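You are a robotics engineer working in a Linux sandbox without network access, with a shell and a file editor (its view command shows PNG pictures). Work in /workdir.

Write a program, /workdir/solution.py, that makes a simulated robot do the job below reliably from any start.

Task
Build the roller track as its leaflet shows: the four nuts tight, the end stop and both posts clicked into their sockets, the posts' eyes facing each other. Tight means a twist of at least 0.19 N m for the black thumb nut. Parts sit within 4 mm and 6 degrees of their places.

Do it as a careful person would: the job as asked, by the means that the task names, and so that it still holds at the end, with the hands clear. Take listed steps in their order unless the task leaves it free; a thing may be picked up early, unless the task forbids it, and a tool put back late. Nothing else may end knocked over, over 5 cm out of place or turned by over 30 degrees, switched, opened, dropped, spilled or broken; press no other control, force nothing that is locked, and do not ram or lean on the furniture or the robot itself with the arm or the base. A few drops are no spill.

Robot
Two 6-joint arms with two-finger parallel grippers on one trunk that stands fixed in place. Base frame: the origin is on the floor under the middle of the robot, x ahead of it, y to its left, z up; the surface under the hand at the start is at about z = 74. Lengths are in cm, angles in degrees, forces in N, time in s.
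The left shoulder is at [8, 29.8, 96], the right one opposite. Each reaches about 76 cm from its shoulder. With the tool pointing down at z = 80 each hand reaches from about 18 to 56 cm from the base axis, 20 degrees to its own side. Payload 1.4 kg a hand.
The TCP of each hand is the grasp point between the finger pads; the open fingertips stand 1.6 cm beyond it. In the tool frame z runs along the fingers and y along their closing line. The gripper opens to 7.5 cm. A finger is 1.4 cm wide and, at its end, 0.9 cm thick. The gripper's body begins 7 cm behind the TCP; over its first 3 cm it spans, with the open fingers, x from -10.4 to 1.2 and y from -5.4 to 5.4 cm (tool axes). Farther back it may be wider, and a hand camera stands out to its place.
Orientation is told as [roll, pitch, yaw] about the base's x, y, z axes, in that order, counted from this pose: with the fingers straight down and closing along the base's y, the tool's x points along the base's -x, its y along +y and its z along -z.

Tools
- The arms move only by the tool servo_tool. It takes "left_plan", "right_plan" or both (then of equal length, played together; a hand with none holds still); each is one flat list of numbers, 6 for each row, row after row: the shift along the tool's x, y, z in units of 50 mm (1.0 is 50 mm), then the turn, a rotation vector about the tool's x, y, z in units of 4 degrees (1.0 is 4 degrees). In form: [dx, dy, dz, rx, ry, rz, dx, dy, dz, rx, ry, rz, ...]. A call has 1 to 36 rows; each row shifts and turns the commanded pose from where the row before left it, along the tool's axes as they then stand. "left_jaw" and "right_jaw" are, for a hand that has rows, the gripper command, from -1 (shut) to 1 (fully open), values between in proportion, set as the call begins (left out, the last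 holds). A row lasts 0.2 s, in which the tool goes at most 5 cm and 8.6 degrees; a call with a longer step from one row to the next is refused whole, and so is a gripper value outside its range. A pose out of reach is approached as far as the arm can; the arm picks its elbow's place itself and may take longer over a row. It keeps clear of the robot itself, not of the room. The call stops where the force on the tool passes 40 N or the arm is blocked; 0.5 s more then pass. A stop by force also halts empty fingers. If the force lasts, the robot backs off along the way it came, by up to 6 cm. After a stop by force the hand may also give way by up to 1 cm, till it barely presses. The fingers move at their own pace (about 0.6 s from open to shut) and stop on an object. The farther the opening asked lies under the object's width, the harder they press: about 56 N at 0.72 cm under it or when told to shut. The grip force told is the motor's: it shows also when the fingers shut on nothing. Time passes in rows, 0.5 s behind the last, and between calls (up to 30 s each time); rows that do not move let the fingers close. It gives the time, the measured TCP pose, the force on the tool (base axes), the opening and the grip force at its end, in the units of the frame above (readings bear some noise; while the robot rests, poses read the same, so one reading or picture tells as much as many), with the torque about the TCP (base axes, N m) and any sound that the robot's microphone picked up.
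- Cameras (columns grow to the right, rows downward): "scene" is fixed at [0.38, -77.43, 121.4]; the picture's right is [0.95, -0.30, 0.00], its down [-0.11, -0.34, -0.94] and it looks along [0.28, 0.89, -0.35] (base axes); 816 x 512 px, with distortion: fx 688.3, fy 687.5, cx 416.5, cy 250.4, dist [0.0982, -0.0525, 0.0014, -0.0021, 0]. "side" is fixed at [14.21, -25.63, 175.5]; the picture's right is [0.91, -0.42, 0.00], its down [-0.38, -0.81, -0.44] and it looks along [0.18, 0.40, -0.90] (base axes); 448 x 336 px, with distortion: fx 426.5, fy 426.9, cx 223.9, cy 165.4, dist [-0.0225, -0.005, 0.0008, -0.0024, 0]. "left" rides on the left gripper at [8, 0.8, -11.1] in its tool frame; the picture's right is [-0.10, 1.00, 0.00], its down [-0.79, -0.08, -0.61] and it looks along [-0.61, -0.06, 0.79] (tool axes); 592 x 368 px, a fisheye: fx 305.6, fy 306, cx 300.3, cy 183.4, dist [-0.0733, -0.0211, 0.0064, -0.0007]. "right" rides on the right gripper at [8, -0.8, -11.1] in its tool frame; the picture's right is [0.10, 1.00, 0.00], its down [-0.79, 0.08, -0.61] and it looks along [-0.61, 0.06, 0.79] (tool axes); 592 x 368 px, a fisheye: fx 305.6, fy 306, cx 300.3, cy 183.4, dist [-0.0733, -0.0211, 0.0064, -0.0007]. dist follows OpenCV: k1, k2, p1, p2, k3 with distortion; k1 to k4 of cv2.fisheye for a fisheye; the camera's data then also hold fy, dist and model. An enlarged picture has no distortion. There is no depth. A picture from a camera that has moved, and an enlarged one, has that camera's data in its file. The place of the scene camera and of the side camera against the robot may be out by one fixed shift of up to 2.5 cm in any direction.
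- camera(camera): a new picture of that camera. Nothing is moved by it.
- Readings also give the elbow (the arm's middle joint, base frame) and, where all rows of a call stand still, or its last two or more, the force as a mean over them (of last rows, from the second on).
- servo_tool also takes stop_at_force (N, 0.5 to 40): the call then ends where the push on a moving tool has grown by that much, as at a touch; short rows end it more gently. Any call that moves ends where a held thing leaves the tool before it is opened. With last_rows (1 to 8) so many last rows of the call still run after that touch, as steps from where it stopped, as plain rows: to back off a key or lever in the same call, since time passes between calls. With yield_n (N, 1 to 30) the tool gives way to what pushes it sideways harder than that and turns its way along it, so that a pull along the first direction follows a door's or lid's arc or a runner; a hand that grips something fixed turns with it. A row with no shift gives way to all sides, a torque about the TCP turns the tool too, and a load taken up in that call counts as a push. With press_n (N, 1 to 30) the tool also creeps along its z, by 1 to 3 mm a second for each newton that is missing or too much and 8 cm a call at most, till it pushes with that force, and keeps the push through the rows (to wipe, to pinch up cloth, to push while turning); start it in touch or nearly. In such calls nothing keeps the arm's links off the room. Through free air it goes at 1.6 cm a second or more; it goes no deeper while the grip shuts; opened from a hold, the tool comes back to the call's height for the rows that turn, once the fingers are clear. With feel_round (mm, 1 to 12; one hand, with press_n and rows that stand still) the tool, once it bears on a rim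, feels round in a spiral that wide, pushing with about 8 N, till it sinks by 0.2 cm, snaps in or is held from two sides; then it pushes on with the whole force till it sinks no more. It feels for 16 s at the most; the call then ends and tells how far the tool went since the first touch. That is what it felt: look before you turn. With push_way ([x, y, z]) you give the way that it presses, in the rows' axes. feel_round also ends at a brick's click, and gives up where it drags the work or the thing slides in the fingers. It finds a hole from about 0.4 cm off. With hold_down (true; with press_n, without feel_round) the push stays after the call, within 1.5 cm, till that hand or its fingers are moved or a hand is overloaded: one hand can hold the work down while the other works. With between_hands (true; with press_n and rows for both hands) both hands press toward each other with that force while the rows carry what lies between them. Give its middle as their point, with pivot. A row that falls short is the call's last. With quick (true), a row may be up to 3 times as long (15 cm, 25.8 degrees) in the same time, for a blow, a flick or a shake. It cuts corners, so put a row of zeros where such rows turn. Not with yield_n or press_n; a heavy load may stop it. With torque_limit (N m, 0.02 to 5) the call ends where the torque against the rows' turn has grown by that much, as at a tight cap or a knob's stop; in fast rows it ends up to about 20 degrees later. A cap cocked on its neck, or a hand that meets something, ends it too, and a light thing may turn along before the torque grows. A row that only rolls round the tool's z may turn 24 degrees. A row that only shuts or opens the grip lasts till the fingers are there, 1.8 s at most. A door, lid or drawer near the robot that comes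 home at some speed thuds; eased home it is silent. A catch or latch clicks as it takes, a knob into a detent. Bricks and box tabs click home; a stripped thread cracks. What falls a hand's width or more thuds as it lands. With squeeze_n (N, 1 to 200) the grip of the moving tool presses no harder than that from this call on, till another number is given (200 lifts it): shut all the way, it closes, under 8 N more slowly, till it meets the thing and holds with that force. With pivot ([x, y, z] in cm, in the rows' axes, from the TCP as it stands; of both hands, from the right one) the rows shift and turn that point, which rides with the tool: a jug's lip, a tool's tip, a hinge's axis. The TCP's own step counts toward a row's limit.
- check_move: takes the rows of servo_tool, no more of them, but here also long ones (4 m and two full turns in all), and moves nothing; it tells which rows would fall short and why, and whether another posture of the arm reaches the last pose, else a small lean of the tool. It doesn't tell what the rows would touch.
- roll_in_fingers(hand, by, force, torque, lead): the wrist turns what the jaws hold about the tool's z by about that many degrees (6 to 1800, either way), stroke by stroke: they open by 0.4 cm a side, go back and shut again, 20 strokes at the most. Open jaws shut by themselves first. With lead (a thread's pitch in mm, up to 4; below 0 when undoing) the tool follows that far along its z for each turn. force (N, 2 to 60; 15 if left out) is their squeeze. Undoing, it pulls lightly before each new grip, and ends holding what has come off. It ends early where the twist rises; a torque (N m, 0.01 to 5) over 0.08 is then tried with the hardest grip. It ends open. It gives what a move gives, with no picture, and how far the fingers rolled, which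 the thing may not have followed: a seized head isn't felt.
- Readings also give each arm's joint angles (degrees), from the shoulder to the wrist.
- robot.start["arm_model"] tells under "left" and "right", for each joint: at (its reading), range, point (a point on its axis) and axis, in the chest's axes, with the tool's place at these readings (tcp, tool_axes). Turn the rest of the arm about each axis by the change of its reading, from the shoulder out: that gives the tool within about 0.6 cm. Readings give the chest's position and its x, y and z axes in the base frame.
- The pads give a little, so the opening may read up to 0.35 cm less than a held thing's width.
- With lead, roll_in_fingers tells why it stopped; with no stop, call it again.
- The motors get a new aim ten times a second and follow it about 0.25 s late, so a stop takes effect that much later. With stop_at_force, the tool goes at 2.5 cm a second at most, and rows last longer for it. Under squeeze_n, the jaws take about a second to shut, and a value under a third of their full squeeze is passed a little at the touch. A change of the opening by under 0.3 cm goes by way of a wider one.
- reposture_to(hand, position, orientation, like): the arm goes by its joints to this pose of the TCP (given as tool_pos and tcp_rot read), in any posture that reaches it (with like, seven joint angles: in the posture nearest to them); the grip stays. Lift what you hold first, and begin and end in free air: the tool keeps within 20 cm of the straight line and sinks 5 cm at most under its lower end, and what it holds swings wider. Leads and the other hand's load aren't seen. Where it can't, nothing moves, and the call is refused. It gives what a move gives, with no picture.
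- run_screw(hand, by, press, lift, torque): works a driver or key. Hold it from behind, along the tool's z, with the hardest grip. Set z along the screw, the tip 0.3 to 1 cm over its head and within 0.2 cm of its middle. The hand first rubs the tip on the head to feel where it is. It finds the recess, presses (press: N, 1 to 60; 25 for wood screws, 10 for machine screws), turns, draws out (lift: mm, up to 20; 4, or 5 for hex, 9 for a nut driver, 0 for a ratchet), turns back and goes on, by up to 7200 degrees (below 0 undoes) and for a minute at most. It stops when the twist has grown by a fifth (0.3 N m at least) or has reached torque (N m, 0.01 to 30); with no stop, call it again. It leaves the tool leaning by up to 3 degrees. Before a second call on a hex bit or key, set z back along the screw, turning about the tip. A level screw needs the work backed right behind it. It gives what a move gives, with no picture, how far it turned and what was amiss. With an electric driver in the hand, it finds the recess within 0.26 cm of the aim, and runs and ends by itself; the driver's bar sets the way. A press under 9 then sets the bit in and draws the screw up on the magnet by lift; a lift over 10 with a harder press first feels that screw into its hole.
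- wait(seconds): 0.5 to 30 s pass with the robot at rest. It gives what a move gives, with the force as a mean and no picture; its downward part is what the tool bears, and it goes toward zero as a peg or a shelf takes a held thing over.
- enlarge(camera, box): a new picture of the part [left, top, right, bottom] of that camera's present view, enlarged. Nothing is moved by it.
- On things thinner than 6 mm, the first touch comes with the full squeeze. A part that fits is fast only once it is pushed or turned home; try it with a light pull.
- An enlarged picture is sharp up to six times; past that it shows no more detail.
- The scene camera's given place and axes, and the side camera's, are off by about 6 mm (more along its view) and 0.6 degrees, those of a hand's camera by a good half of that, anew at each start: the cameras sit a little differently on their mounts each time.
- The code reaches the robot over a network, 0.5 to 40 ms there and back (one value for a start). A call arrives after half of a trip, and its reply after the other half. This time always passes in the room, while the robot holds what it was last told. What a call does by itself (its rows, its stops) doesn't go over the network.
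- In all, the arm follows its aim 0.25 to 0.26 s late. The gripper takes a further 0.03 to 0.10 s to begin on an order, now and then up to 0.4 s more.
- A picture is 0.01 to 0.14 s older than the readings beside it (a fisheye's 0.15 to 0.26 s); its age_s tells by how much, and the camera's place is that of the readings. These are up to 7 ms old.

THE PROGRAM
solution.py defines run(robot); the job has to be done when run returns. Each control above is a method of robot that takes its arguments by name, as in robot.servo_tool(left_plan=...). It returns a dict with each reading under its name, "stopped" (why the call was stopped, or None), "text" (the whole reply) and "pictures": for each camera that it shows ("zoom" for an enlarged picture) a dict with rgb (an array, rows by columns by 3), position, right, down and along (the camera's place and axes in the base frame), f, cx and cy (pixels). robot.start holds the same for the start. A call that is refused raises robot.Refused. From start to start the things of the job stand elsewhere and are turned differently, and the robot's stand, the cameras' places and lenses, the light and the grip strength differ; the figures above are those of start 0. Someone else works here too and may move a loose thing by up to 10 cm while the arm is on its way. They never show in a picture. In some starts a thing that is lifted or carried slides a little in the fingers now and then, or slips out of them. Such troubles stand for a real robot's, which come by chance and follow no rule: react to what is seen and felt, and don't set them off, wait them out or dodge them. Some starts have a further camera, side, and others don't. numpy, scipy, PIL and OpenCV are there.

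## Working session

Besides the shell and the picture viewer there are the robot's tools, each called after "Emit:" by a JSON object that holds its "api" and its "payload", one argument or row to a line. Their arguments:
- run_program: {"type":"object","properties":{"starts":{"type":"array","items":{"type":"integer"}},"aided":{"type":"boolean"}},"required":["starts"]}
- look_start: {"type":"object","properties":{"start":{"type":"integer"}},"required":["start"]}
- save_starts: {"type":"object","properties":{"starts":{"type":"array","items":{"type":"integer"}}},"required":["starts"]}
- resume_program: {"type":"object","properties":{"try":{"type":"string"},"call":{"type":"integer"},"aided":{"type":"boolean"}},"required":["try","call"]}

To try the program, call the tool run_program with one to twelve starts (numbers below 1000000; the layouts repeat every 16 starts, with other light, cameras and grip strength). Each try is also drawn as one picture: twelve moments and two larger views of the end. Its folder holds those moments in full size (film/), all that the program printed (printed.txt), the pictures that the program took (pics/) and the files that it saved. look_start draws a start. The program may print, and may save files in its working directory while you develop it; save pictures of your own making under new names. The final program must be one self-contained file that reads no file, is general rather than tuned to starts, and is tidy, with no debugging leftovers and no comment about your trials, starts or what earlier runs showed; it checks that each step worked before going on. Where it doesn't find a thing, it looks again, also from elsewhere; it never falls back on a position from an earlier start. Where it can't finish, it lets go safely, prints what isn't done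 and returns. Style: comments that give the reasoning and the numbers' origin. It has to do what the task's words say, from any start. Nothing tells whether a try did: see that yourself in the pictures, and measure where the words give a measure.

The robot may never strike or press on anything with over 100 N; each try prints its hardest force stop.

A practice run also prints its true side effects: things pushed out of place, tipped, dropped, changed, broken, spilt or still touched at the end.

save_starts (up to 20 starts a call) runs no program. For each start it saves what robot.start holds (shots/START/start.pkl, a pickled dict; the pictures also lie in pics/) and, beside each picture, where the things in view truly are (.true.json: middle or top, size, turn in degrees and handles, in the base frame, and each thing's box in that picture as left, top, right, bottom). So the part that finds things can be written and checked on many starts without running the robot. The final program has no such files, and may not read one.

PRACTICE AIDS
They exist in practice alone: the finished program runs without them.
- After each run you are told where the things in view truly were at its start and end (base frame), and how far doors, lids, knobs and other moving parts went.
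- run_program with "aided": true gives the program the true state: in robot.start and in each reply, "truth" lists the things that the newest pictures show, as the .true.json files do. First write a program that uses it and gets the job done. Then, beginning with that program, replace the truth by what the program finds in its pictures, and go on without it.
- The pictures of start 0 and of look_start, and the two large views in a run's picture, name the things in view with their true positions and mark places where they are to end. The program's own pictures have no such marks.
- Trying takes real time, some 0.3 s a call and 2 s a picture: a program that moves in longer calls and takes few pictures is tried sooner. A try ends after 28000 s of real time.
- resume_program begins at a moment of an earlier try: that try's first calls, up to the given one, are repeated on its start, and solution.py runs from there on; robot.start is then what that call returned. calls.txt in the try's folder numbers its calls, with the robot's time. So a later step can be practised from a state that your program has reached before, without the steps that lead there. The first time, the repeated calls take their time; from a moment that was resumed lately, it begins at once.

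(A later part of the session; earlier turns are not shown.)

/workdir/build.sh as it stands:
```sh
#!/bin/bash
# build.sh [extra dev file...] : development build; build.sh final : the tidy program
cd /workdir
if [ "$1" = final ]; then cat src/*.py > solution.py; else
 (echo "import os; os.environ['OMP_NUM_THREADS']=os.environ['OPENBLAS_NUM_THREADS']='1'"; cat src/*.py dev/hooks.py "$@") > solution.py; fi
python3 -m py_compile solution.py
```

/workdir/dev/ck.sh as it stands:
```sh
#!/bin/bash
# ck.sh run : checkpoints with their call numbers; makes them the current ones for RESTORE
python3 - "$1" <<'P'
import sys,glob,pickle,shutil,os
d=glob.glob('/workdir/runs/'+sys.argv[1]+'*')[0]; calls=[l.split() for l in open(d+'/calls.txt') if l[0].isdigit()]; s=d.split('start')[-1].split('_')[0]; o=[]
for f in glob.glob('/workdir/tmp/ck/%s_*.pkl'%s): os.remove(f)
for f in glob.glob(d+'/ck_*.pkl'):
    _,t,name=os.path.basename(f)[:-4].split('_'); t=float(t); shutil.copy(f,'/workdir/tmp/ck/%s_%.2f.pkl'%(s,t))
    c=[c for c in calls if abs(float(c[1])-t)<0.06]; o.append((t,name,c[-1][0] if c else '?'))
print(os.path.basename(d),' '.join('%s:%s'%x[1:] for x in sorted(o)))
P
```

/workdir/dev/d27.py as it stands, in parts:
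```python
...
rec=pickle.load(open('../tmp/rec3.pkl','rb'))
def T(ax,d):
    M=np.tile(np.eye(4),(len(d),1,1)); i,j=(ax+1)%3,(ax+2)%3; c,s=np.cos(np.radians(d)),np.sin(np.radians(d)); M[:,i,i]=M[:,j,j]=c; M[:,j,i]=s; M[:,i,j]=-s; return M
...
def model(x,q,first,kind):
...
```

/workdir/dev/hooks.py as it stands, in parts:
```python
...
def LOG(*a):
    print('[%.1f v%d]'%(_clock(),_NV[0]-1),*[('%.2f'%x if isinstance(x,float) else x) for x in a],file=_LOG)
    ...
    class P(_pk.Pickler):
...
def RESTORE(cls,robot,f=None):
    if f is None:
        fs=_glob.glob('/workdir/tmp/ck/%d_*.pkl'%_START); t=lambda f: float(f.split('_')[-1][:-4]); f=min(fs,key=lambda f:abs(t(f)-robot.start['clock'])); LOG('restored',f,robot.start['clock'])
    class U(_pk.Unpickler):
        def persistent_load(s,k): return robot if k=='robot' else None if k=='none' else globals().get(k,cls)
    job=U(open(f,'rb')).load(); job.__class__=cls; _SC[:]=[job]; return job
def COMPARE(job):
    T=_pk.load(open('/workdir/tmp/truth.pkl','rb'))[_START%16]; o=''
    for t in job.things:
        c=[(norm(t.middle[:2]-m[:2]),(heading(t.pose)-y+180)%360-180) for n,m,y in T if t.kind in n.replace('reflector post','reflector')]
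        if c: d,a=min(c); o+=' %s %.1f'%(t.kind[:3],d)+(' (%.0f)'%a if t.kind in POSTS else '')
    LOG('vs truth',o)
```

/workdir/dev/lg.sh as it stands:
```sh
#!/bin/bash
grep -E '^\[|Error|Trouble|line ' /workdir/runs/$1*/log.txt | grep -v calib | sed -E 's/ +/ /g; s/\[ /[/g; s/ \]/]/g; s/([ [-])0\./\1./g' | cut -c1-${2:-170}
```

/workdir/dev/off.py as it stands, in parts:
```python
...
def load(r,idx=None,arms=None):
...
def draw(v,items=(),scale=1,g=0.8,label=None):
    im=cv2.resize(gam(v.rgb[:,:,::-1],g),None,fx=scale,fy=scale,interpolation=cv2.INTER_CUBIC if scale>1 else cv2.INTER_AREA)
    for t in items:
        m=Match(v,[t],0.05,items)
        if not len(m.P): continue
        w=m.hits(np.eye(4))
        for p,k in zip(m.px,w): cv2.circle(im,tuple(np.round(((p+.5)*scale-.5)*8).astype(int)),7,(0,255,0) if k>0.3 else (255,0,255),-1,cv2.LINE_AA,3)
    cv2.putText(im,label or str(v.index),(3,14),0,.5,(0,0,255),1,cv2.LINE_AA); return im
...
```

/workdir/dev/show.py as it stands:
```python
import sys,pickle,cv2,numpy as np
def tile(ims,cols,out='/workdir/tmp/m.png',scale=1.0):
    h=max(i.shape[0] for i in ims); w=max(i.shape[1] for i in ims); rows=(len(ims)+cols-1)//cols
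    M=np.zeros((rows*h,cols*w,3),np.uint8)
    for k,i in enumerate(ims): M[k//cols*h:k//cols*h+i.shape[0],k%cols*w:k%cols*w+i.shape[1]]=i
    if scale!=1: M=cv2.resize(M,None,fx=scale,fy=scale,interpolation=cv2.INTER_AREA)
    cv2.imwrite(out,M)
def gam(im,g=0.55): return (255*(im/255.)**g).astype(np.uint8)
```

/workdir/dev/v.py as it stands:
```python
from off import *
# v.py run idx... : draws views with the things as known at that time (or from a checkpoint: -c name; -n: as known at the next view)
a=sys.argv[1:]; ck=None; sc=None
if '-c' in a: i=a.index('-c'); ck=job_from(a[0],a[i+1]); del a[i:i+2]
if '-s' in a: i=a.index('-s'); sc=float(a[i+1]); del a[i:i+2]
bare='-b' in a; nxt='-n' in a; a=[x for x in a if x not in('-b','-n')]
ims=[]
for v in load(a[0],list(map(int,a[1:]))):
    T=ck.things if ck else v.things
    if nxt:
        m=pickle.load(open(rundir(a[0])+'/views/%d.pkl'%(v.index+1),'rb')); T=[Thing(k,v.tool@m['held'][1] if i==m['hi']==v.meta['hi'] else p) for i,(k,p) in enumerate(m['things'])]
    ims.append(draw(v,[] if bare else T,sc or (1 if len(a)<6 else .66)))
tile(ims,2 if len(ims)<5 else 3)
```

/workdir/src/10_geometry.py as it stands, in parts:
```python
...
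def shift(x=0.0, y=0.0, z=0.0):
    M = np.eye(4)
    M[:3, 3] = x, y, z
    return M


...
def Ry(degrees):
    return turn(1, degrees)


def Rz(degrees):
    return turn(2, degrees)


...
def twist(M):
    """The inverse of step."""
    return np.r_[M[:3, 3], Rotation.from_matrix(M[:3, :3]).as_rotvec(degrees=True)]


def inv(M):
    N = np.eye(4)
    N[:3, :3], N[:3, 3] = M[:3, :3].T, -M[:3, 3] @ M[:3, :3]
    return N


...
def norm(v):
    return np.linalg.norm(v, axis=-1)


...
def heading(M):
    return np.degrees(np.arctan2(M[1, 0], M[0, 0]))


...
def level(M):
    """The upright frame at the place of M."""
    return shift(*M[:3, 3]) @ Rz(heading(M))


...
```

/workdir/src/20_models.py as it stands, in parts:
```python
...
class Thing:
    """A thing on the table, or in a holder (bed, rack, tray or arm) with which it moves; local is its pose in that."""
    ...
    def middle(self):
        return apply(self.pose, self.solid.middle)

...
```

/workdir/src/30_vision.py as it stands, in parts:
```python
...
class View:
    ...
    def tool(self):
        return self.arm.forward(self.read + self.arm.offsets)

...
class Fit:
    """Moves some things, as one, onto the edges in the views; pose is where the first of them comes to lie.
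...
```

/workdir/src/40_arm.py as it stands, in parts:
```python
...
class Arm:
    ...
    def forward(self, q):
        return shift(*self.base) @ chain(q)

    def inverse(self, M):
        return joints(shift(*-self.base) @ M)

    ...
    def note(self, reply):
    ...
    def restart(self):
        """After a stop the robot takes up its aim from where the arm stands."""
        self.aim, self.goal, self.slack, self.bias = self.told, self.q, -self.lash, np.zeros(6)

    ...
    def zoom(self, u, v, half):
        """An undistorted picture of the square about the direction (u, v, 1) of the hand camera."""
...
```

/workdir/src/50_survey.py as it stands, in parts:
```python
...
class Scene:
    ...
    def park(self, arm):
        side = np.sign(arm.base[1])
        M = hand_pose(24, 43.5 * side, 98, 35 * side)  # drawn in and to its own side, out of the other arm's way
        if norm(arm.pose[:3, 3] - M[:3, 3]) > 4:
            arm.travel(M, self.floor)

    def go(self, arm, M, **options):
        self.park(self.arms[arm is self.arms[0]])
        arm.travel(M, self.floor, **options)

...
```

View /workdir/start0/pics/000_side.png

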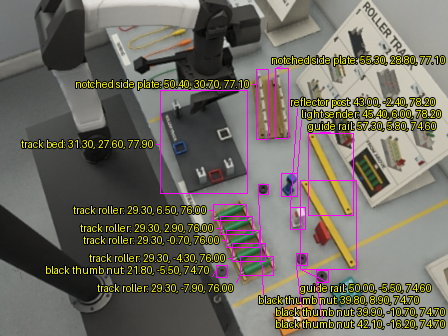

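```bash
cd /workdir; dev/ck.sh 015_start16; dev/lg.sh 015 200 | tail -32; cat dev/e6.py; cat dev/d27.py
```

```text
015_start16 roller0:106 roller1:127 roller2:151 roller3:177 roller4:199
[346.6 v33] locate tray [-.12 .13 -.02 .06 -.04 -.21] .74 602
[346.6 v33] locate roller [.01 -. . -. . -.02] .47 194
[349.6 v33] down [.12 .01 .08 -.11 .23 -.22] [.6 -.2 .7]
[351.0 v33] down [.09 -.03 .03 . .16 -.22] [-.3 -1. .3]
[352.9 v33] shut 1.83 56.10 [-.05 -.01 .01 .11 .08 -.36]
[354.5 v34] grip [.04 .01 .01 -.02 -.03 -.08] .34 or [-.14 .01 .05 -.02 1.66 .03] .47 233
[359.3 v35] locate bed [.11 -.03 -.1 -.1 -. .05] .68 951
[359.3 v35] grip [.01 -. .01 -.01 .03 -.04] .52 or [.01 -. -.01 -.01 .18 -.04] .52 193
[362.6 v35] off [-.05 -.1 2.77 -.04 -.1 2.8] [.5 1. -.4]
[363.9 v35] off [. . 2.49 .01 . 2.35] [2. -.1 -.6]
[363.9 v36] locate bed [-.01 .09 .05 .19 . .15] .71 865
[363.9 v36] grip [-.01 -.02 -.01 -.01 .02 -.07] .49 or [.01 -.02 -.04 -.01 .22 -.07] .50 193
[363.9 v36] off [.04 -.07 2.45 .02 -.07 2.33] [2. -.1 -.6]
[365.9 v36] peck [.1 .17 1.43 .08 .17 1.56] [-1. -.5 .1]
[365.9 v37] locate bed [-.04 -.07 -.06 -.08 -.05 -.1] .73 864
[365.9 v37] grip [.02 .01 .01 -.02 .01 .1] .50 or [.03 .01 -.01 -.02 .13 .09] .50 188
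[365.9 v37] seen [.12 .22 1.47 .1 .22 1.59] [-1. -.5 .1]
[368.2 v37] down [.01 .03 -.17 .01 .03 -.11] [-.8 .7 6.6]
[368.2 v38] locate bed [.02 .07 -.08 -.17 .01 .15] .72 874
[368.2 v38] grip [. -.02 -.01 -. -.04 .04] .44 or [.08 -.01 -.14 . .57 .01] .46 95
[368.2 v38] seen [.02 -.05 -.05 .01 -.05 -.03] [-.8 .7 6.6]
[372.1 v39] locate bed [.01 -.08 .17 .02 -.12 -.28] .66 1140
[372.1 v39] placed [-.02 .09 -.01 -.36 .01 -.] .72
[372.1 v39] CHECK roller4 cpu 40
[372.1 v39] PLAN rail left 2.94 [. . . . . .] [-2.11 . 1.86 52.63 -. 172.13] 1.54
[379.2 v40] locate rail [-. -.48 -.54 . .07 -.18] .17 296
[379.2 v40] Traceback (most recent call last):
 File "solution.py", line 1448, in run
 File "solution.py", line 1309, in pick
 File "solution.py", line 1305, in look
 raise Trouble("the %s does not show where it was" % thing.kind)
<run_path>.Trouble: the rail does not show where it was
def run(robot):
    try:
        job=Hands(robot); job.survey(); COMPARE(job); CHECK(job,'survey'); arm=job.arms[0]; rng=np.random.default_rng(_START); qs=[]
        while len(qs)<30:
            q=rng.uniform([-55,-10,-62,-100,-42,-110],[25,80,50,-8,42,110]); M=arm.forward(q)
            if len(qs)%3==0 and q[2]>-42: continue
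            if tilt(M)>48 or M[2,3]>94 or M[0,3]<24 or arm.margin(q)<5: continue
            P=np.vstack([apply(W,s.corners) for s,W in arm.bodies(M,7.5)])
            if (job.floor(P)-P[:,2]).max()>0: continue
            ok=False
            for t in job.things[:3]:
                Q=apply(inv(M@arm.mount)@t.pose,t.solid.bounds); uv=Q[:,:2]/Q[:,2:]
                ok|=(Q[:,2]>5).all() and np.mean((abs(uv[:,0])<.85)&(uv[:,1]>-1.3)&(uv[:,1]<-.1))>.7 and norm(Q.mean(0))<36
            if ok: qs.append(q)
        q=arm.q
        while qs:
            q=qs.pop(int(np.argmin([norm((a-q)*[1,1,1,.5,.5,.5]) for a in qs]))); job.go(arm,arm.forward(q),width=7.5); arm.zoom(0,-.52,.85); LOG(q,arm.q-q,arm.force,arm.reply['left_torque'],arm.reply['chest position'])
    except Exception: LOG(_tb.format_exc())
from off import *
rec=pickle.load(open('../tmp/rec3.pkl','rb'))
def T(ax,d):
    M=np.tile(np.eye(4),(len(d),1,1)); i,j=(ax+1)%3,(ax+2)%3; c,s=np.cos(np.radians(d)),np.sin(np.radians(d)); M[:,i,i]=M[:,j,j]=c; M[:,j,i]=s; M[:,i,j]=-s; return M
def frames(q):
    A=T(2,q[:,0])@shift(2); B=A@T(1,q[:,1])@shift(z=UPPER_ARM); C=B@T(1,q[:,2])@shift(*FOREARM); D=C@T(1,q[:,3])@shift(z=-WRIST); E=D@T(0,q[:,4]); F=E@T(2,q[:,5])
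    return A,B,C,D,E,F
def levers(q,com):
    A,B,C,D,E,F=frames(q); c=(F@np.r_[com,1])[:,:3]; g=np.array([0,0,-1.])
    t=lambda M,ax: (np.cross(c-M[:,:3,3],g)*M[:,:3,ax]).sum(1)
    return np.c_[0*q[:,0],t(A,1),t(B,1),t(C,1),t(D,0),t(E,2)]
def model(x,q,first,kind):
    q=np.vstack([first,q]); d=x[:6]+0*q
    if 'flex' in kind: d=d+x[9:15]*levers(q,(x[15],0,-8))*.01
    if 'lin' in kind: d=d+x[9:15]*q*.01
    if 'sin' in kind: d=d+x[9:15]*np.sin(np.radians(q))+x[22:28]*(1-np.cos(np.radians(q)))
    if 'back' in kind: d=d+x[22:28]*np.tanh(levers(q,(x[15],0,-8))/.7)
    M=frames(q+d)[-1]@HAND
    if 'mount' in kind: M=M@step(x[16:22])
    return shift(*(chain(first)[:3,3]-M[0,:3,3]+x[6:9]))@M[1:]
if __name__=='__main__':
 for kind in (sys.argv[1:] or ['','mount','flex','flex mount','lin mount','sin mount','flex back mount']):
  print('==',kind)
  for s,R in rec.items():
    K=np.array([o[1] for o in R['obs']]); Q=np.array([o[2] for o in R['obs']]); N=np.array([o[3] for o in R['obs']])
    def res(x):
        p=x[28:].reshape(3,3); P=T(2,p[:,2]); P[:,:2,3]=p[:,:2]; P[:,2,3]=74
        E=np.linalg.inv(shift(*R['told_base'])@model(x,Q,R['first'],kind))@P[K]@N
        e=np.c_[E[:,:3,3],np.degrees(np.c_[E[:,2,1]-E[:,1,2],E[:,0,2]-E[:,2,0],E[:,1,0]-E[:,0,1]]/2)]/[.1,.1,.1,.2,.2,.2]
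        return np.r_[e.ravel(),x[:6]/5,x[6:9]/.5,x[9:15]/10,(x[15]+2)/2,x[16:19]/.3,x[19:22]/.5,x[22:28]/3]
    x=np.r_[R['errors'],np.zeros(19),np.ravel([[*M[:2,3],heading(M)] for M in R['poses']])]
    r=least_squares(res,least_squares(res,x,max_nfev=8).x,loss='soft_l1',f_scale=2,max_nfev=15); e=r.fun[:6*len(K)].reshape(-1,6)*[.1,.1,.1,.2,.2,.2]; x=r.x
    print(s,'rms',e.std(0),'max %.2f'%norm(e[:,:3]).max(),'off',x[:6],'sh',x[6:9],*(['k',x[9:16]] if kind not in('','mount') else []),*(['m',x[16:22]] if 'mount' in kind else []),*(['b',x[22:28]] if 'sin' in kind or 'back' in kind else []),flush=True)
```

```bash
cd /workdir/dev; cat > d28.py <<'E'
from d27 import *
def fitx(R,idx,doubt):
    K=np.array([o[1] for o in R['obs']]); Q=np.array([o[2] for o in R['obs']]); N=np.array([o[3] for o in R['obs']])
    def E(x,i):
        p=x[9:].reshape(3,3); P=T(2,p[:,2]); P[:,:2,3]=p[:,:2]; P[:,2,3]=74
        E=np.linalg.inv(shift(*R['told_base'])@model(np.r_[x[:9],np.zeros(19)],Q[i],R['first'],''))@P[K[i]]@N[i]
        return np.c_[E[:,:3,3],np.degrees(np.c_[E[:,2,1]-E[:,1,2],E[:,0,2]-E[:,2,0],E[:,1,0]-E[:,0,1]]/2)]
    x=np.r_[R['errors'],np.ravel([[*M[:2,3],heading(M)] for M in R['poses']])]
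    if idx is not None: x=least_squares(lambda x:np.r_[(E(x,idx)/[.1,.1,.1,.2,.2,.2]).ravel(),x[:9]/doubt],x,loss='soft_l1',f_scale=2,max_nfev=15).x
    return x,E(x,np.arange(len(K))),Q
for s,R in rec.items():
    I=np.array([o[0] for o in R['obs']]); print(s,len(I),I.min(),I.max(),sorted(set(I))[:9])
    x,e,Q=fitx(R,None,None); print(' survey  ',x[:9],'rms',np.sqrt((e**2).mean(0)),'max',norm(e[:,:3]).max().round(2))
    x,e,Q=fitx(R,np.arange(len(I)),np.array([3,3,3,4,4,4,.5,.5,.5])); print(' all     ',x[:9],'rms',np.sqrt((e**2).mean(0)),'max',norm(e[:,:3]).max().round(2))
    for d in ([0.3,0.6,0.9,4,1.5,3.5,.15,.15,.2],[1,1,1.5,4,3,3.5,.15,.15,.2]):
        x,e,Q=fitx(R,np.flatnonzero(I<=sorted(set(I))[5]),np.array(d)); print(' resurvey',x[:9],'rms',np.sqrt((e**2).mean(0)),'max',norm(e[:,:3]).max().round(2))
E
timeout 200 python3 d28.py
```

```text
17 56 0 47 [np.int64(0), np.int64(2), np.int64(3), np.int64(4), np.int64(5), np.int64(6), np.int64(7), np.int64(18), np.int64(19)]
 survey   [-0.08 -0.13 -1.33  0.22 -0.52  4.77 -0.02 -0.13 -0.04] rms [0.17 0.14 0.18 0.31 0.4  0.16] max 1.07
 all      [ 0.    0.33 -0.29 -1.02 -0.43  4.81  0.    0.    0.01] rms [0.12 0.11 0.16 0.29 0.33 0.13] max 1.12
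 resurvey [-0.    0.04 -0.41 -0.76 -0.36  4.79  0.    0.    0.05] rms [0.18 0.2  0.19 0.25 0.38 0.17] max 0.71
 resurvey [-0.    0.07 -0.6  -0.6  -0.36  4.79 -0.   -0.    0.05] rms [0.18 0.19 0.19 0.25 0.38 0.17] max 0.72
18 49 0 47 [np.int64(0), np.int64(3), np.int64(4), np.int64(5), np.int64(6), np.int64(7), np.int64(18), np.int64(19), np.int64(20)]
 survey   [ 0.1  -0.13 -1.05  0.44 -2.08  2.86 -0.03 -0.12  0.03] rms [0.12 0.11 0.11 0.28 0.39 0.2 ] max 0.35
 all      [ 0.    0.14 -0.26 -0.57 -2.08  2.54 -0.   -0.    0.02] rms [0.1  0.11 0.08 0.27 0.37 0.15] max 0.36
 resurvey [ 0.    0.19 -0.48 -0.34 -2.    2.8   0.    0.    0.08] rms [0.18 0.12 0.09 0.31 0.36 0.19] max 0.5
 resurvey [-0.    0.21 -0.65 -0.19 -2.01  2.79  0.    0.    0.09] rms [0.18 0.12 0.09 0.31 0.36 0.19] max 0.52
19 43 0 47 [np.int64(0), np.int64(4), np.int64(5), np.int64(6), np.int64(7), np.int64(18), np.int64(19), np.int64(20), np.int64(21)]
 survey   [-0.1  -0.2  -1.64  6.46  0.48  1.74 -0.06 -0.13  0.06] rms [0.22 0.18 0.15 0.43 0.43 0.22] max 0.74
 all      [ 0.   -0.16 -0.73  5.6   0.71  1.95  0.   -0.   -0.02] rms [0.12 0.14 0.14 0.37 0.38 0.23] max 0.57
 resurvey [-0.   -0.   -2.26  6.79  0.62  1.9  -0.    0.    0.03] rms [0.19 0.23 0.16 0.42 0.4  0.22] max 0.8
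 resurvey [-0.    0.06 -3.28  7.75  0.62  1.82  0.    0.    0.03] rms [0.25 0.28 0.17 0.42 0.4  0.22] max 0.88
20 58 0 47 [np.int64(0), np.int64(1), np.int64(2), np.int64(3), np.int64(4), np.int64(5), np.int64(6), np.int64(7), np.int64(18)]
 survey   [-0.04 -0.17 -1.33  4.32 -0.3  -0.45 -0.04 -0.14  0.03] rms [0.25 0.13 0.17 0.24 0.31 0.14] max 0.64
 all      [ 0.    0.15  0.18  2.67 -0.27 -0.44 -0.    0.    0.05] rms [0.15 0.12 0.08 0.26 0.24 0.12] max 0.48
 resurvey [-0.    0.34  0.19  2.47 -0.28 -0.38  0.   -0.    0.09] rms [0.15 0.15 0.09 0.28 0.24 0.13] max 0.45
 resurvey [-0.    0.37  0.3   2.34 -0.28 -0.38 -0.   -0.    0.09] rms [0.15 0.16 0.1  0.28 0.24 0.13] max 0.45
```

```bash
cd /workdir/dev; grep -E "calib|vs truth" ../runs/014*/log.txt | tail -4 | cut -c1-330; grep -E "vs truth" ../runs/016*/log.txt | cut -c1-300;  python3 v.py 015 40; cat > d29.py <<'E'
from off import *
v=load('015',[40])[0]; print(v.read,v.arm.errors,v.tool[:3,3])
for t in v.things:
    if t.kind=='rail': print(t.middle,heading(t.pose))
print([(n,m,y) for n,m,y in TRUTH[0] if 'rail' in n])
E
python3 d29.py; tail -4 ../runs/015*/calls.txt | cut -c1-200; tail -5 ../runs/015*/printed.txt | cut -c1-300
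```

```text
[45.1 v10] calib [ 0.17 -0.19 -0.55  5.84  0.98 -3.71  0.06  0.11  0.06] [ 0.06 -0.43 -0.18  0.57 -1.54 -0.44 -0.06 -0.11 -0.14] res [1.3 0.5 1.5 1.2 1.9 1.9 1.2 1.2 0.6 1.6 1.7 1.4 2.9]
[60.1 v14] calib [ 0.16 -0.19 -0.56  5.85  0.98 -3.71  0.07  0.13  0.06] [ 0.1  -0.55 -0.18  0.57 -1.55 -0.53 -0.07 -0.13 -0.19] res [1.2 0.6 1.4 1.2 1.9 1.9 1.2 1.2 0.7 1.6 1.7 1.4 2.6 1. ]
[67.6 v15] calib [ 0.11 -0.18 -0.55  5.82  0.98 -3.73  0.08  0.13  0.06] [ 0.21 -0.68 -0.23  0.73 -1.66 -0.84 -0.08 -0.13 -0.24] res [1.2 0.5 1.4 1.2 1.9 1.9 1.2 1.3 0.6 1.6 1.7 1.4 2.6 0.8 1.8 1.5]
[114.8 v17] vs truth  bed 0.4 rac 21.7 pla 0.5 pla 0.4 rol 0.5 rol 0.5 rol 0.5 rol 0.5 rol 0.5 rai 0.5 rai 0.4 sen 0.8 (2) nut 0.5 nut 0.4 nut 0.5 nut 0.4 ref 0.4 (179)
../runs/016_start17/log.txt:[106.3 v17] vs truth  bed 0.2 rac 17.9 pla 0.2 pla 0.2 rol 0.0 rol 0.1 rol 0.0 rol 0.1 rol 0.1 rai 0.3 rai 0.3 sen 0.2 (0) nut 0.2 nut 0.2 nut 0.2 nut 0.2 ref 0.3 (-179)
../runs/016_start18/log.txt:[104.8 v17] vs truth  bed 0.1 rac 15.4 pla 0.1 pla 0.1 rol 0.1 rol 0.1 rol 0.1 rol 0.1 rol 0.1 rai 0.1 rai 0.2 sen 0.1 (0) nut 0.3 nut 0.2 nut 0.3 nut 0.3 ref 0.2 (-179)
../runs/016_start19/log.txt:[104.0 v17] vs truth  bed 1.1 rac 18.3 pla 0.9 pla 0.9 rol 1.0 rol 1.0 rol 1.0 rol 1.0 rol 1.0 rai 1.1 rai 1.0 sen 0.9 (0) nut 1.0 nut 1.2 nut 0.7 nut 1.0 ref 0.9 (-180)
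../runs/016_start20/log.txt:[101.0 v17] vs truth  bed 0.4 rac 17.3 pla 0.5 pla 0.5 rol 0.4 rol 0.4 rol 0.4 rol 0.5 rol 0.4 rai 0.5 rai 0.5 sen 0.3 (-2) nut 0.2 nut 0.3 nut 0.5 nut 0.2 ref 0.3 (-180)
[-19.45  71.96 -56.53 -28.92 -33.76 -70.73] [ 0.11 -0.18 -0.55  5.82  0.98 -3.73  0.08  0.13  0.06] [57.82  5.8  79.52]
[57.54  5.36 74.58] 83.75473749229381
[49.94 -5.94 74.56] 89.33749838294244
[('guide rail', (50.0, -5.5, 74.6), -90.0), ('guide rail', (57.3, 5.8, 74.6), -96.0)]
198 372.1 s servo_tool
199 372.1 s enlarge
200 379.2 s servo_tool
201 379.2 s enlarge
```

View /workdir/tmp/m.png

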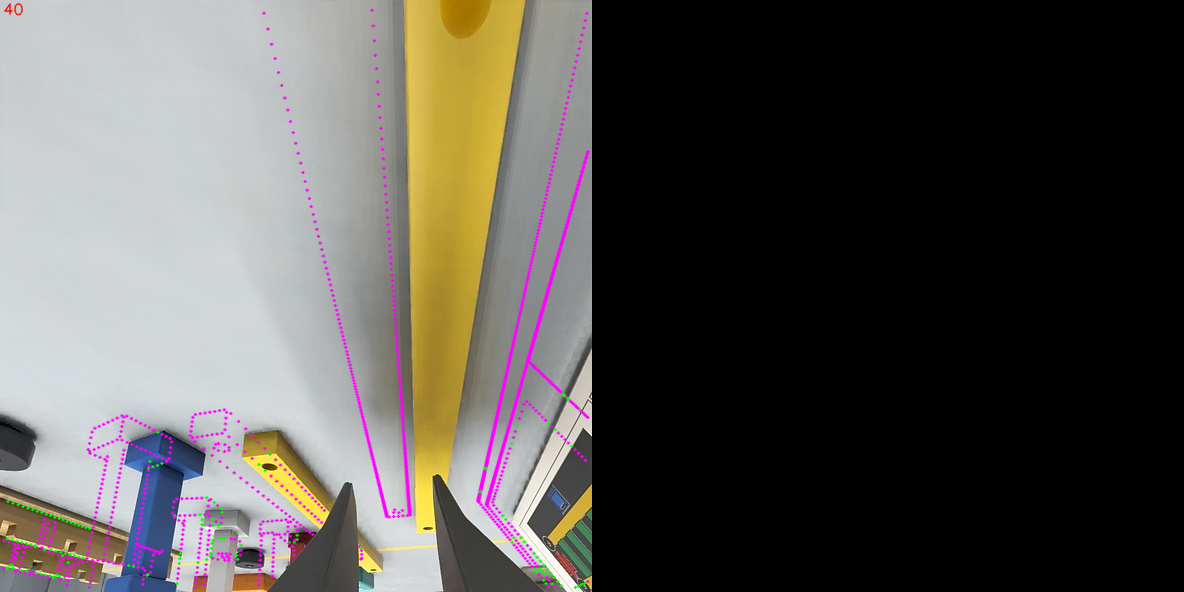

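```bash
cd /workdir/dev; cat > d29.py <<'E'
from off import *
v=load('015',[40])[0]; T=[t for t in v.things if t.kind in('rail','sender','reflector','nut','stop','tray')]
T.sort(key=lambda t:t.kind!='rail')
fits=[Fit(T,[v],(1.5,1.5,1,1.5,1.5,1.5),(1,.6,.3,.15,.08),v.things,x=np.array([a,b,c,0,0,0.])) for a in(-1,1) for b in(-2,-1.3) for c in (0,1)]
fits.sort(key=lambda f:-f.score)
for f in fits[:4]:
    tool=inv(f.move)@v.tool; print(round(f.score,2),f.x,tool[:3,3]-v.tool[:3,3],v.arm.inverse(tool)-v.read,v.arm.offsets)
f=fits[0]; tile([draw(v,[Thing(t.kind,f.move@t.pose) for t in v.things])],1)
E
timeout 250 python3 d29.py
```

```text
0.59 [ 0.2  -2.04  1.1  -1.83  0.59 -0.16] [-1.91 -0.05 -1.04] [-0.68 -5.29 11.8  -0.09  1.25 -2.62] [ 0.11 -0.18 -0.55  5.82  0.98 -3.73]
0.58 [ 0.2  -2.04  1.1  -1.83  0.6  -0.16] [-1.91 -0.05 -1.04] [-0.69 -5.28 11.78 -0.08  1.26 -2.62] [ 0.11 -0.18 -0.55  5.82  0.98 -3.73]
0.57 [ 0.21 -2.04  1.12 -1.85  0.57 -0.09] [-1.91 -0.05 -1.06] [-0.68 -5.18 11.62  0.04  1.21 -2.71] [ 0.11 -0.18 -0.55  5.82  0.98 -3.73]
0.56 [-0.56 -2.05  1.06 -1.71  0.55 -0.14] [-1.85  0.72 -0.99] [ 0.14 -6.04 13.16 -0.29  1.14 -3.62] [ 0.11 -0.18 -0.55  5.82  0.98 -3.73]
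```

View /workdir/tmp/m.png

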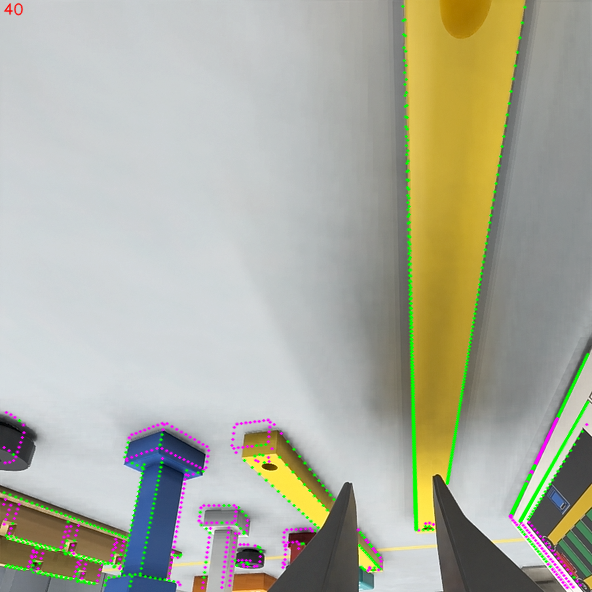

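```bash
cd /workdir/dev; cat > d29.py <<'E'
from off import *
v=load('015',[40])[0]; T=[t for t in v.things if t.kind in('rail','sender','reflector','nut','stop','tray')]
for t in T:
    c=[(norm(t.middle[:2]-m[:2]),m) for n,m,y in TRUTH[0] if t.kind in n.replace('reflector post','reflector')]
    d=min(c,key=lambda c:c[0])[1][:2]-t.middle[:2] if c else np.array([-.05,.45])
    if norm(d)>2: d=np.array([-.05,.45])
    t.local=shift(*d,0)@t.local
T.sort(key=lambda t:t.kind!='rail')
a=v.arm; fits=[]; off=a.offsets.copy(); tool0=v.tool
from scipy.optimize import least_squares
# hand-picked points: rail ends, nut top, sender foot
print([(t.kind,t.middle.round(1)) for t in T])
fr=level(T[0].pose)
for r in (-6,-3,0,3):
  for z in (0,1):
    x=twist(inv(fr)@(shift(1.9,0,z)@shift(*T[0].middle)@Ry(r)@shift(*-T[0].middle))@fr)
    f=Fit(T,[v],(2.5,2.5,2,5,3,3),(1,.6,.3,.15,.08),v.things,x=x); tool=inv(f.move)@v.tool; fits.append(f)
    print(r,z,round(f.score,2),f.x,tool[:3,3]-v.tool[:3,3],v.arm.inverse(tool)-v.read)
f=max(fits,key=lambda f:f.score); tile([draw(v,[Thing(t.kind,f.move@t.pose) for t in T])],1)
E
timeout 250 python3 d29.py; python3 - <<'E'
import json,glob
f=sorted(glob.glob('/workdir/runs/015*/pics/*zoom.json'),key=lambda f:int(f.split('/')[-1].split('_')[0]))[-1]; print(open(f).read()[:600])
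E
```

```text
[('rail', array([57.3,  5.8, 74.6])), ('rail', array([50. , -5.5, 74.6])), ('tray', array([29.5, -0.5, 75.3])), ('stop', array([46.2, -8. , 77.4])), ('sender', array([45.4,  6. , 78.2])), ('nut', array([39.8,  8.9, 74.7])), ('nut', array([ 39.9, -10.7,  74.7])), ('nut', array([21.8, -5.5, 74.7])), ('nut', array([ 42.1, -16.2,  74.7])), ('reflector', array([43. , -2.4, 78.2]))]
-6 0 0.29 [-0.47 -2.43 -0.22 -4.37  3.47 -0.26] [-1.97  0.33  0.37] [-1.    0.02 -2.52 11.98  3.45 -2.43]
-6 1 0.42 [ 0.09 -2.38  1.2  -5.72  1.9  -0.26] [-1.95 -0.03 -1.04] [-0.79  4.07 -7.09 13.41  1.6  -2.41]
-3 0 0.41 [-0.2  -2.41  1.14 -6.73  1.97 -0.25] [-1.87  0.24 -0.94] [ -0.43  10.49 -20.26  21.38   1.41  -2.84]
-3 1 0.55 [-0.42 -2.32  1.17 -2.04  1.08 -0.22] [-2.11  0.57 -1.1 ] [-0.26 -6.24 13.67 -0.43  1.64 -3.12]
0 0 0.6 [-0.65 -2.31  1.22 -2.04  0.73 -0.23] [-2.08  0.82 -1.15] [ 0.13 -6.41 14.19 -0.66  1.26 -3.52]
0 1 0.6 [-0.65 -2.31  1.22 -2.03  0.72 -0.23] [-2.08  0.82 -1.15] [ 0.13 -6.42 14.23 -0.69  1.25 -3.51]
3 0 0.6 [-0.65 -2.3   1.26 -2.09  0.61 -0.23] [-2.07  0.83 -1.19] [ 0.18 -6.33 14.15 -0.65  1.12 -3.55]
3 1 0.51 [-0.57 -2.3   1.15 -0.69  1.18 -0.2 ] [-2.19  0.71 -1.11] [-0.26 -8.57 18.26 -3.94  2.04 -3.21]
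{"position": [58.62, 18.79, 84.52], "right": [0.9855, -0.1373, 0.0991], "down": [-0.1333, -0.2687, 0.954], "along": [-0.1043, -0.9534, -0.2831], "f": 373.9, "cx": 389.1, "cy": 530.3, "age_s": 0.234}
```

View /workdir/tmp/m.png

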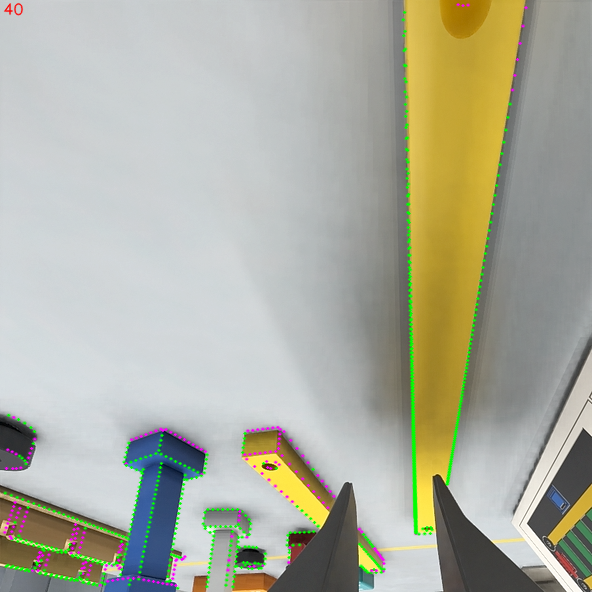

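```bash
cd /workdir; cat >> dev/hooks.py <<'E'
def SKIP(cls,robot):
    "takes the survey of this start from an earlier try"
    f=sorted(_glob.glob('/workdir/runs/*_start%d/ck_*_survey.pkl'%_START))[-1]; job=RESTORE(cls,robot,f)
    for a in job.arms: a.read=None; a.lash=np.zeros(6); a.note(robot.start); a.restart()
    return job
E
cat > dev/e7.py <<'E'
def run(robot):
    try:
        job=SKIP(Hands,robot); arm=job.arms[0]; job.park(job.arms[1])
        for q in ([-19.45,71.96,-56.53,-28.92,-33.76,-70.73],[-19.45,62,-38,-38,-33.76,-70.73],[-19.45,55,-25,-45,-33.76,-70.73],[-19.45,60,-56,-20,-33.76,-70.73]):
            q=np.array(q)+arm.offsets; job.go(arm,arm.forward(q),width=3); arm.zoom(0,-.52,.85); LOG(q-arm.offsets,arm.read,arm.reply['left_joint angles'],arm.reply['left_elbow'],arm.force)
            arm.note(robot.wait(seconds=1.5)); arm.zoom(0,-.52,.85); LOG(arm.read,arm.reply['left_joint angles'],arm.force)
    except Exception: LOG(_tb.format_exc())
E
./build.sh dev/e7.py
```

```text
(no output)
```

Emit:
{"api": "run_program", "payload": {
  "starts": [16]
}}

```text
start 16: the program ran to its end; ended at 25 s after 17 calls; force stops 0; side effects: none; picture: runs/017_start16/film.png
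truly, at the start (base frame, cm): track bed middle [31.3, 27.6, 77.9], turned -95.0 degrees; notched side plate middle [50.4, 30.6, 77.1], turned -111.0 degrees; guide rail middle [50.0, -5.5, 74.6], turned -90.0 degrees; notched side plate middle [55.3, 28.8, 77.1], turned -111.0 degrees; guide rail middle [57.3, 5.8, 74.6], turned -96.0 degrees; track roller middle [29.3, 6.4, 76.0], turned -90.0 degrees; track roller middle [29.3, 2.8, 76.0], turned -90.0 degrees; track roller middle [29.3, -0.8, 76.0], turned -90.0 degrees; track roller middle [29.3, -4.4, 76.0], turned -90.0 degrees; track roller middle [29.3, -8.0, 76.0], turned -90.0 degrees; black thumb nut middle [39.8, 8.9, 74.7], turned 82.0 degrees; black thumb nut middle [39.9, -10.7, 74.7], turned -100.0 degrees; black thumb nut middle [21.8, -5.5, 74.7], turned -131.0 degrees; black thumb nut middle [42.1, -16.2, 74.7], turned -91.0 degrees; light sender middle [45.4, 6.0, 78.2], turned 102.0 degrees; reflector post middle [43.0, -2.4, 78.2], turned -102.0 degrees
truly, at the end (base frame, cm): track bed middle [31.3, 27.6, 77.9], turned -95.0 degrees; notched side plate middle [50.4, 30.6, 77.1], turned -111.0 degrees; guide rail middle [50.0, -5.5, 74.6], turned -90.0 degrees; notched side plate middle [55.3, 28.8, 77.1], turned -111.0 degrees; guide rail middle [59.0, 0.0, 74.6], turned -98.0 degrees; track roller middle [29.3, 6.4, 76.0], turned -90.0 degrees; track roller middle [29.3, 2.8, 76.0], turned -90.0 degrees; track roller middle [29.3, -0.8, 76.0], turned -90.0 degrees; track roller middle [29.3, -4.4, 76.0], turned -90.0 degrees; track roller middle [29.3, -8.0, 76.0], turned -90.0 degrees; black thumb nut middle [39.8, 8.9, 74.7], turned 82.0 degrees; black thumb nut middle [39.9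, -10.7, 74.7], turned -100.0 degrees; black thumb nut middle [21.8, -5.5, 74.7], turned -131.0 degrees; black thumb nut middle [42.1, -16.2, 74.7], turned -91.0 degrees; light sender middle [45.4, 6.0, 78.2], turned 102.0 degrees; reflector post middle [43.0, -2.4, 78.2], turned -102.0 degrees
```

```bash
cd /workdir/dev; ./lg.sh 017 220; python3 v.py 017 0 1 2 4 6 7 -s .6
```

```text
[7.8 v0] [-19.45 71.96 -56.53 -28.92 -33.76 -70.73] [-19.6 71.93 -55.97 -29.45 -33.59 -70.58] [19.6, 72.0, .0, 33.8, 60.7, 56.4, -70.6] [31.55, 20.95, 104.36] [-2.1 1.4 .]
[10.1 v1] [-19.58 71.94 -56.02 -29.44 -33.69 -70.58] [19.6, 72.0, .0, 33.8, 60.7, 56.3, -70.6] [-2. -.1 -.9]
[12.9 v2] [-19.45 62. -38. -38. -33.76 -70.73] [-19.42 62.29 -37.7 -38.32 -33.75 -70.65] [19.4, 62.2, .0, 52.4, 51.6, 56.2, -70.7] [30.24, 21.39, 108.32] [3. -1.2 -.1]
[15.0 v3] [-19.42 62.29 -37.7 -38.32 -33.75 -70.65] [19.4, 62.2, .0, 52.5, 51.6, 56.2, -70.7] [2.3 -1.6 .1]
[18.0 v4] [-19.45 55. -25. -45. -33.76 -70.73] [-19.49 54.44 -23.97 -45.62 -33.82 -70.67] [19.5, 54.5, .0, 66.0, 44.4, 56.2, -70.7] [28.09, 22.37, 111.37] [-1.2 .2 .7]
[20.1 v5] [-19.49 54.54 -24.13 -45.45 -33.85 -70.74] [19.5, 54.5, .0, 66.0, 44.4, 56.2, -70.7] [-.6 -.3 1.2]
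[22.8 v6] [-19.45 60. -56. -20. -33.76 -70.73] [-19.52 60.09 -55.84 -20.18 -33.85 -70.75] [19.5, 60.0, .0, 34.4, 69.7, 56.2, -70.7] [29.34, 21.41, 109.25] [-4.1 .9 -.1]
[24.9 v7] [-19.53 60. -55.96 -19.94 -33.76 -70.77] [19.5, 60.0, .0, 34.0, 70.1, 56.2, -70.8] [-3. 1. -.6]
```

View /workdir/tmp/m.png

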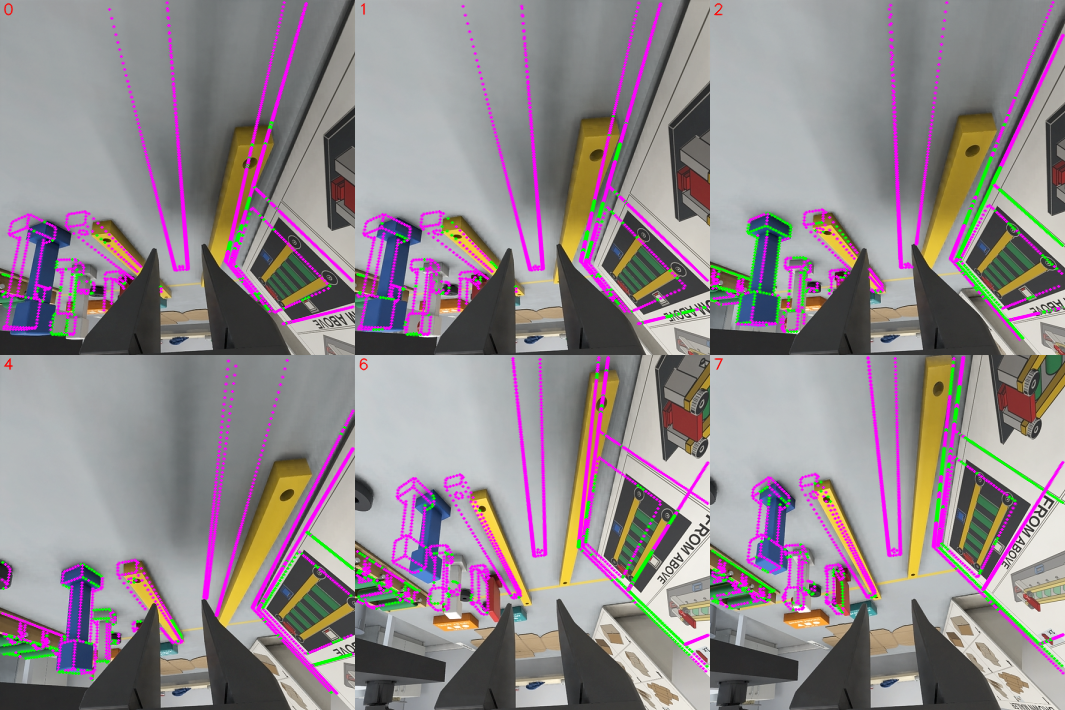

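```bash
cd /workdir/dev; cat > d29.py <<'E'
from off import *
for v in load('017'):
  T=[t for t in v.things if t.kind in('rail','sender','reflector','nut','stop','tray')]
  for t in T:
    c=[(norm(t.middle[:2]-m[:2]),m) for n,m,y in TRUTH[0] if t.kind in n.replace('reflector post','reflector')]
    d=min(c,key=lambda c:c[0])[1][:2]-t.middle[:2] if c else np.array([-.05,.45])
    if norm(d)>2: d=np.array([-.05,.45])
    t.local=shift(*d,0)@t.local
    if t.kind=='rail' and t.middle[0]>55: t.local=shift(59,0,74)@Rz(-98)
  T.sort(key=lambda t:t.kind!='sender'); fits=[]
  for s in (0,.5,1):
    fits.append(Fit(T,[v],(2.5,2.5,2,3,3,3),(1,.6,.3,.15,.08),T,frame=shift(*T[0].middle),x=np.array([2,-.8,1,0,-2,0])*s))
  f=max(fits,key=lambda f:f.score); tool=inv(f.move)@v.tool
  print(v.index,round(f.score,2),v.read,tool[:3,3]-v.tool[:3,3],twist(inv(f.move))[3:],v.arm.inverse(tool)-v.read-v.arm.offsets,v.meta['pic']['age_s'],flush=True)
E
timeout 280 python3 d29.py
```

```text
0 0.71 [-19.41  72.7  -57.47 -28.64 -33.54 -70.63] [-1.64  1.01 -0.7 ] [0.66 1.14 0.18] [ 0.38 -6.51 14.35 -6.4   0.23 -0.27] 0.239
1 0.71 [-19.43  72.71 -57.49 -28.66 -33.55 -70.64] [-1.35  0.92 -0.3 ] [0.37 0.37 0.17] [ 0.39 -6.9  14.27 -6.74  0.19 -0.3 ] 0.255
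2 0.71 [-19.43  62.66 -38.23 -38.06 -33.65 -70.68] [-0.51  0.63 -0.19] [0.37 0.38 0.15] [ 0.4  -1.53  3.3  -1.1   0.18 -0.34] 0.244
3 0.71 [-19.44  62.62 -38.17 -38.09 -33.66 -70.69] [-0.51  0.63 -0.18] [0.37 0.37 0.17] [ 0.41 -1.55  3.33 -1.14  0.19 -0.32] 0.228
4 0.73 [-19.42  54.8  -24.46 -45.31 -33.67 -70.75] [-0.34  0.56  0.02] [0.21 0.18 0.18] [ 0.44 -1.08  1.93 -0.43  0.1  -0.33] 0.226
5 0.74 [-19.43  54.73 -24.38 -45.42 -33.68 -70.75] [-0.36  0.58 -0.04] [0.25 0.3  0.18] [ 0.45 -0.99  1.88 -0.35  0.09 -0.34] 0.23
6 0.65 [-19.43  60.58 -56.82 -19.61 -33.72 -70.78] [-1.48  0.98 -1.54] [1.01 2.25 0.21] [ 0.42 -4.53 11.8  -4.65  0.18 -0.29] 0.242
7 0.66 [-19.41  60.74 -57.22 -19.32 -33.8  -70.81] [-0.98  0.78 -0.37] [0.44 0.2  0.21] [ 0.35 -5.75 11.61 -5.4   0.32 -0.24] 0.246
```

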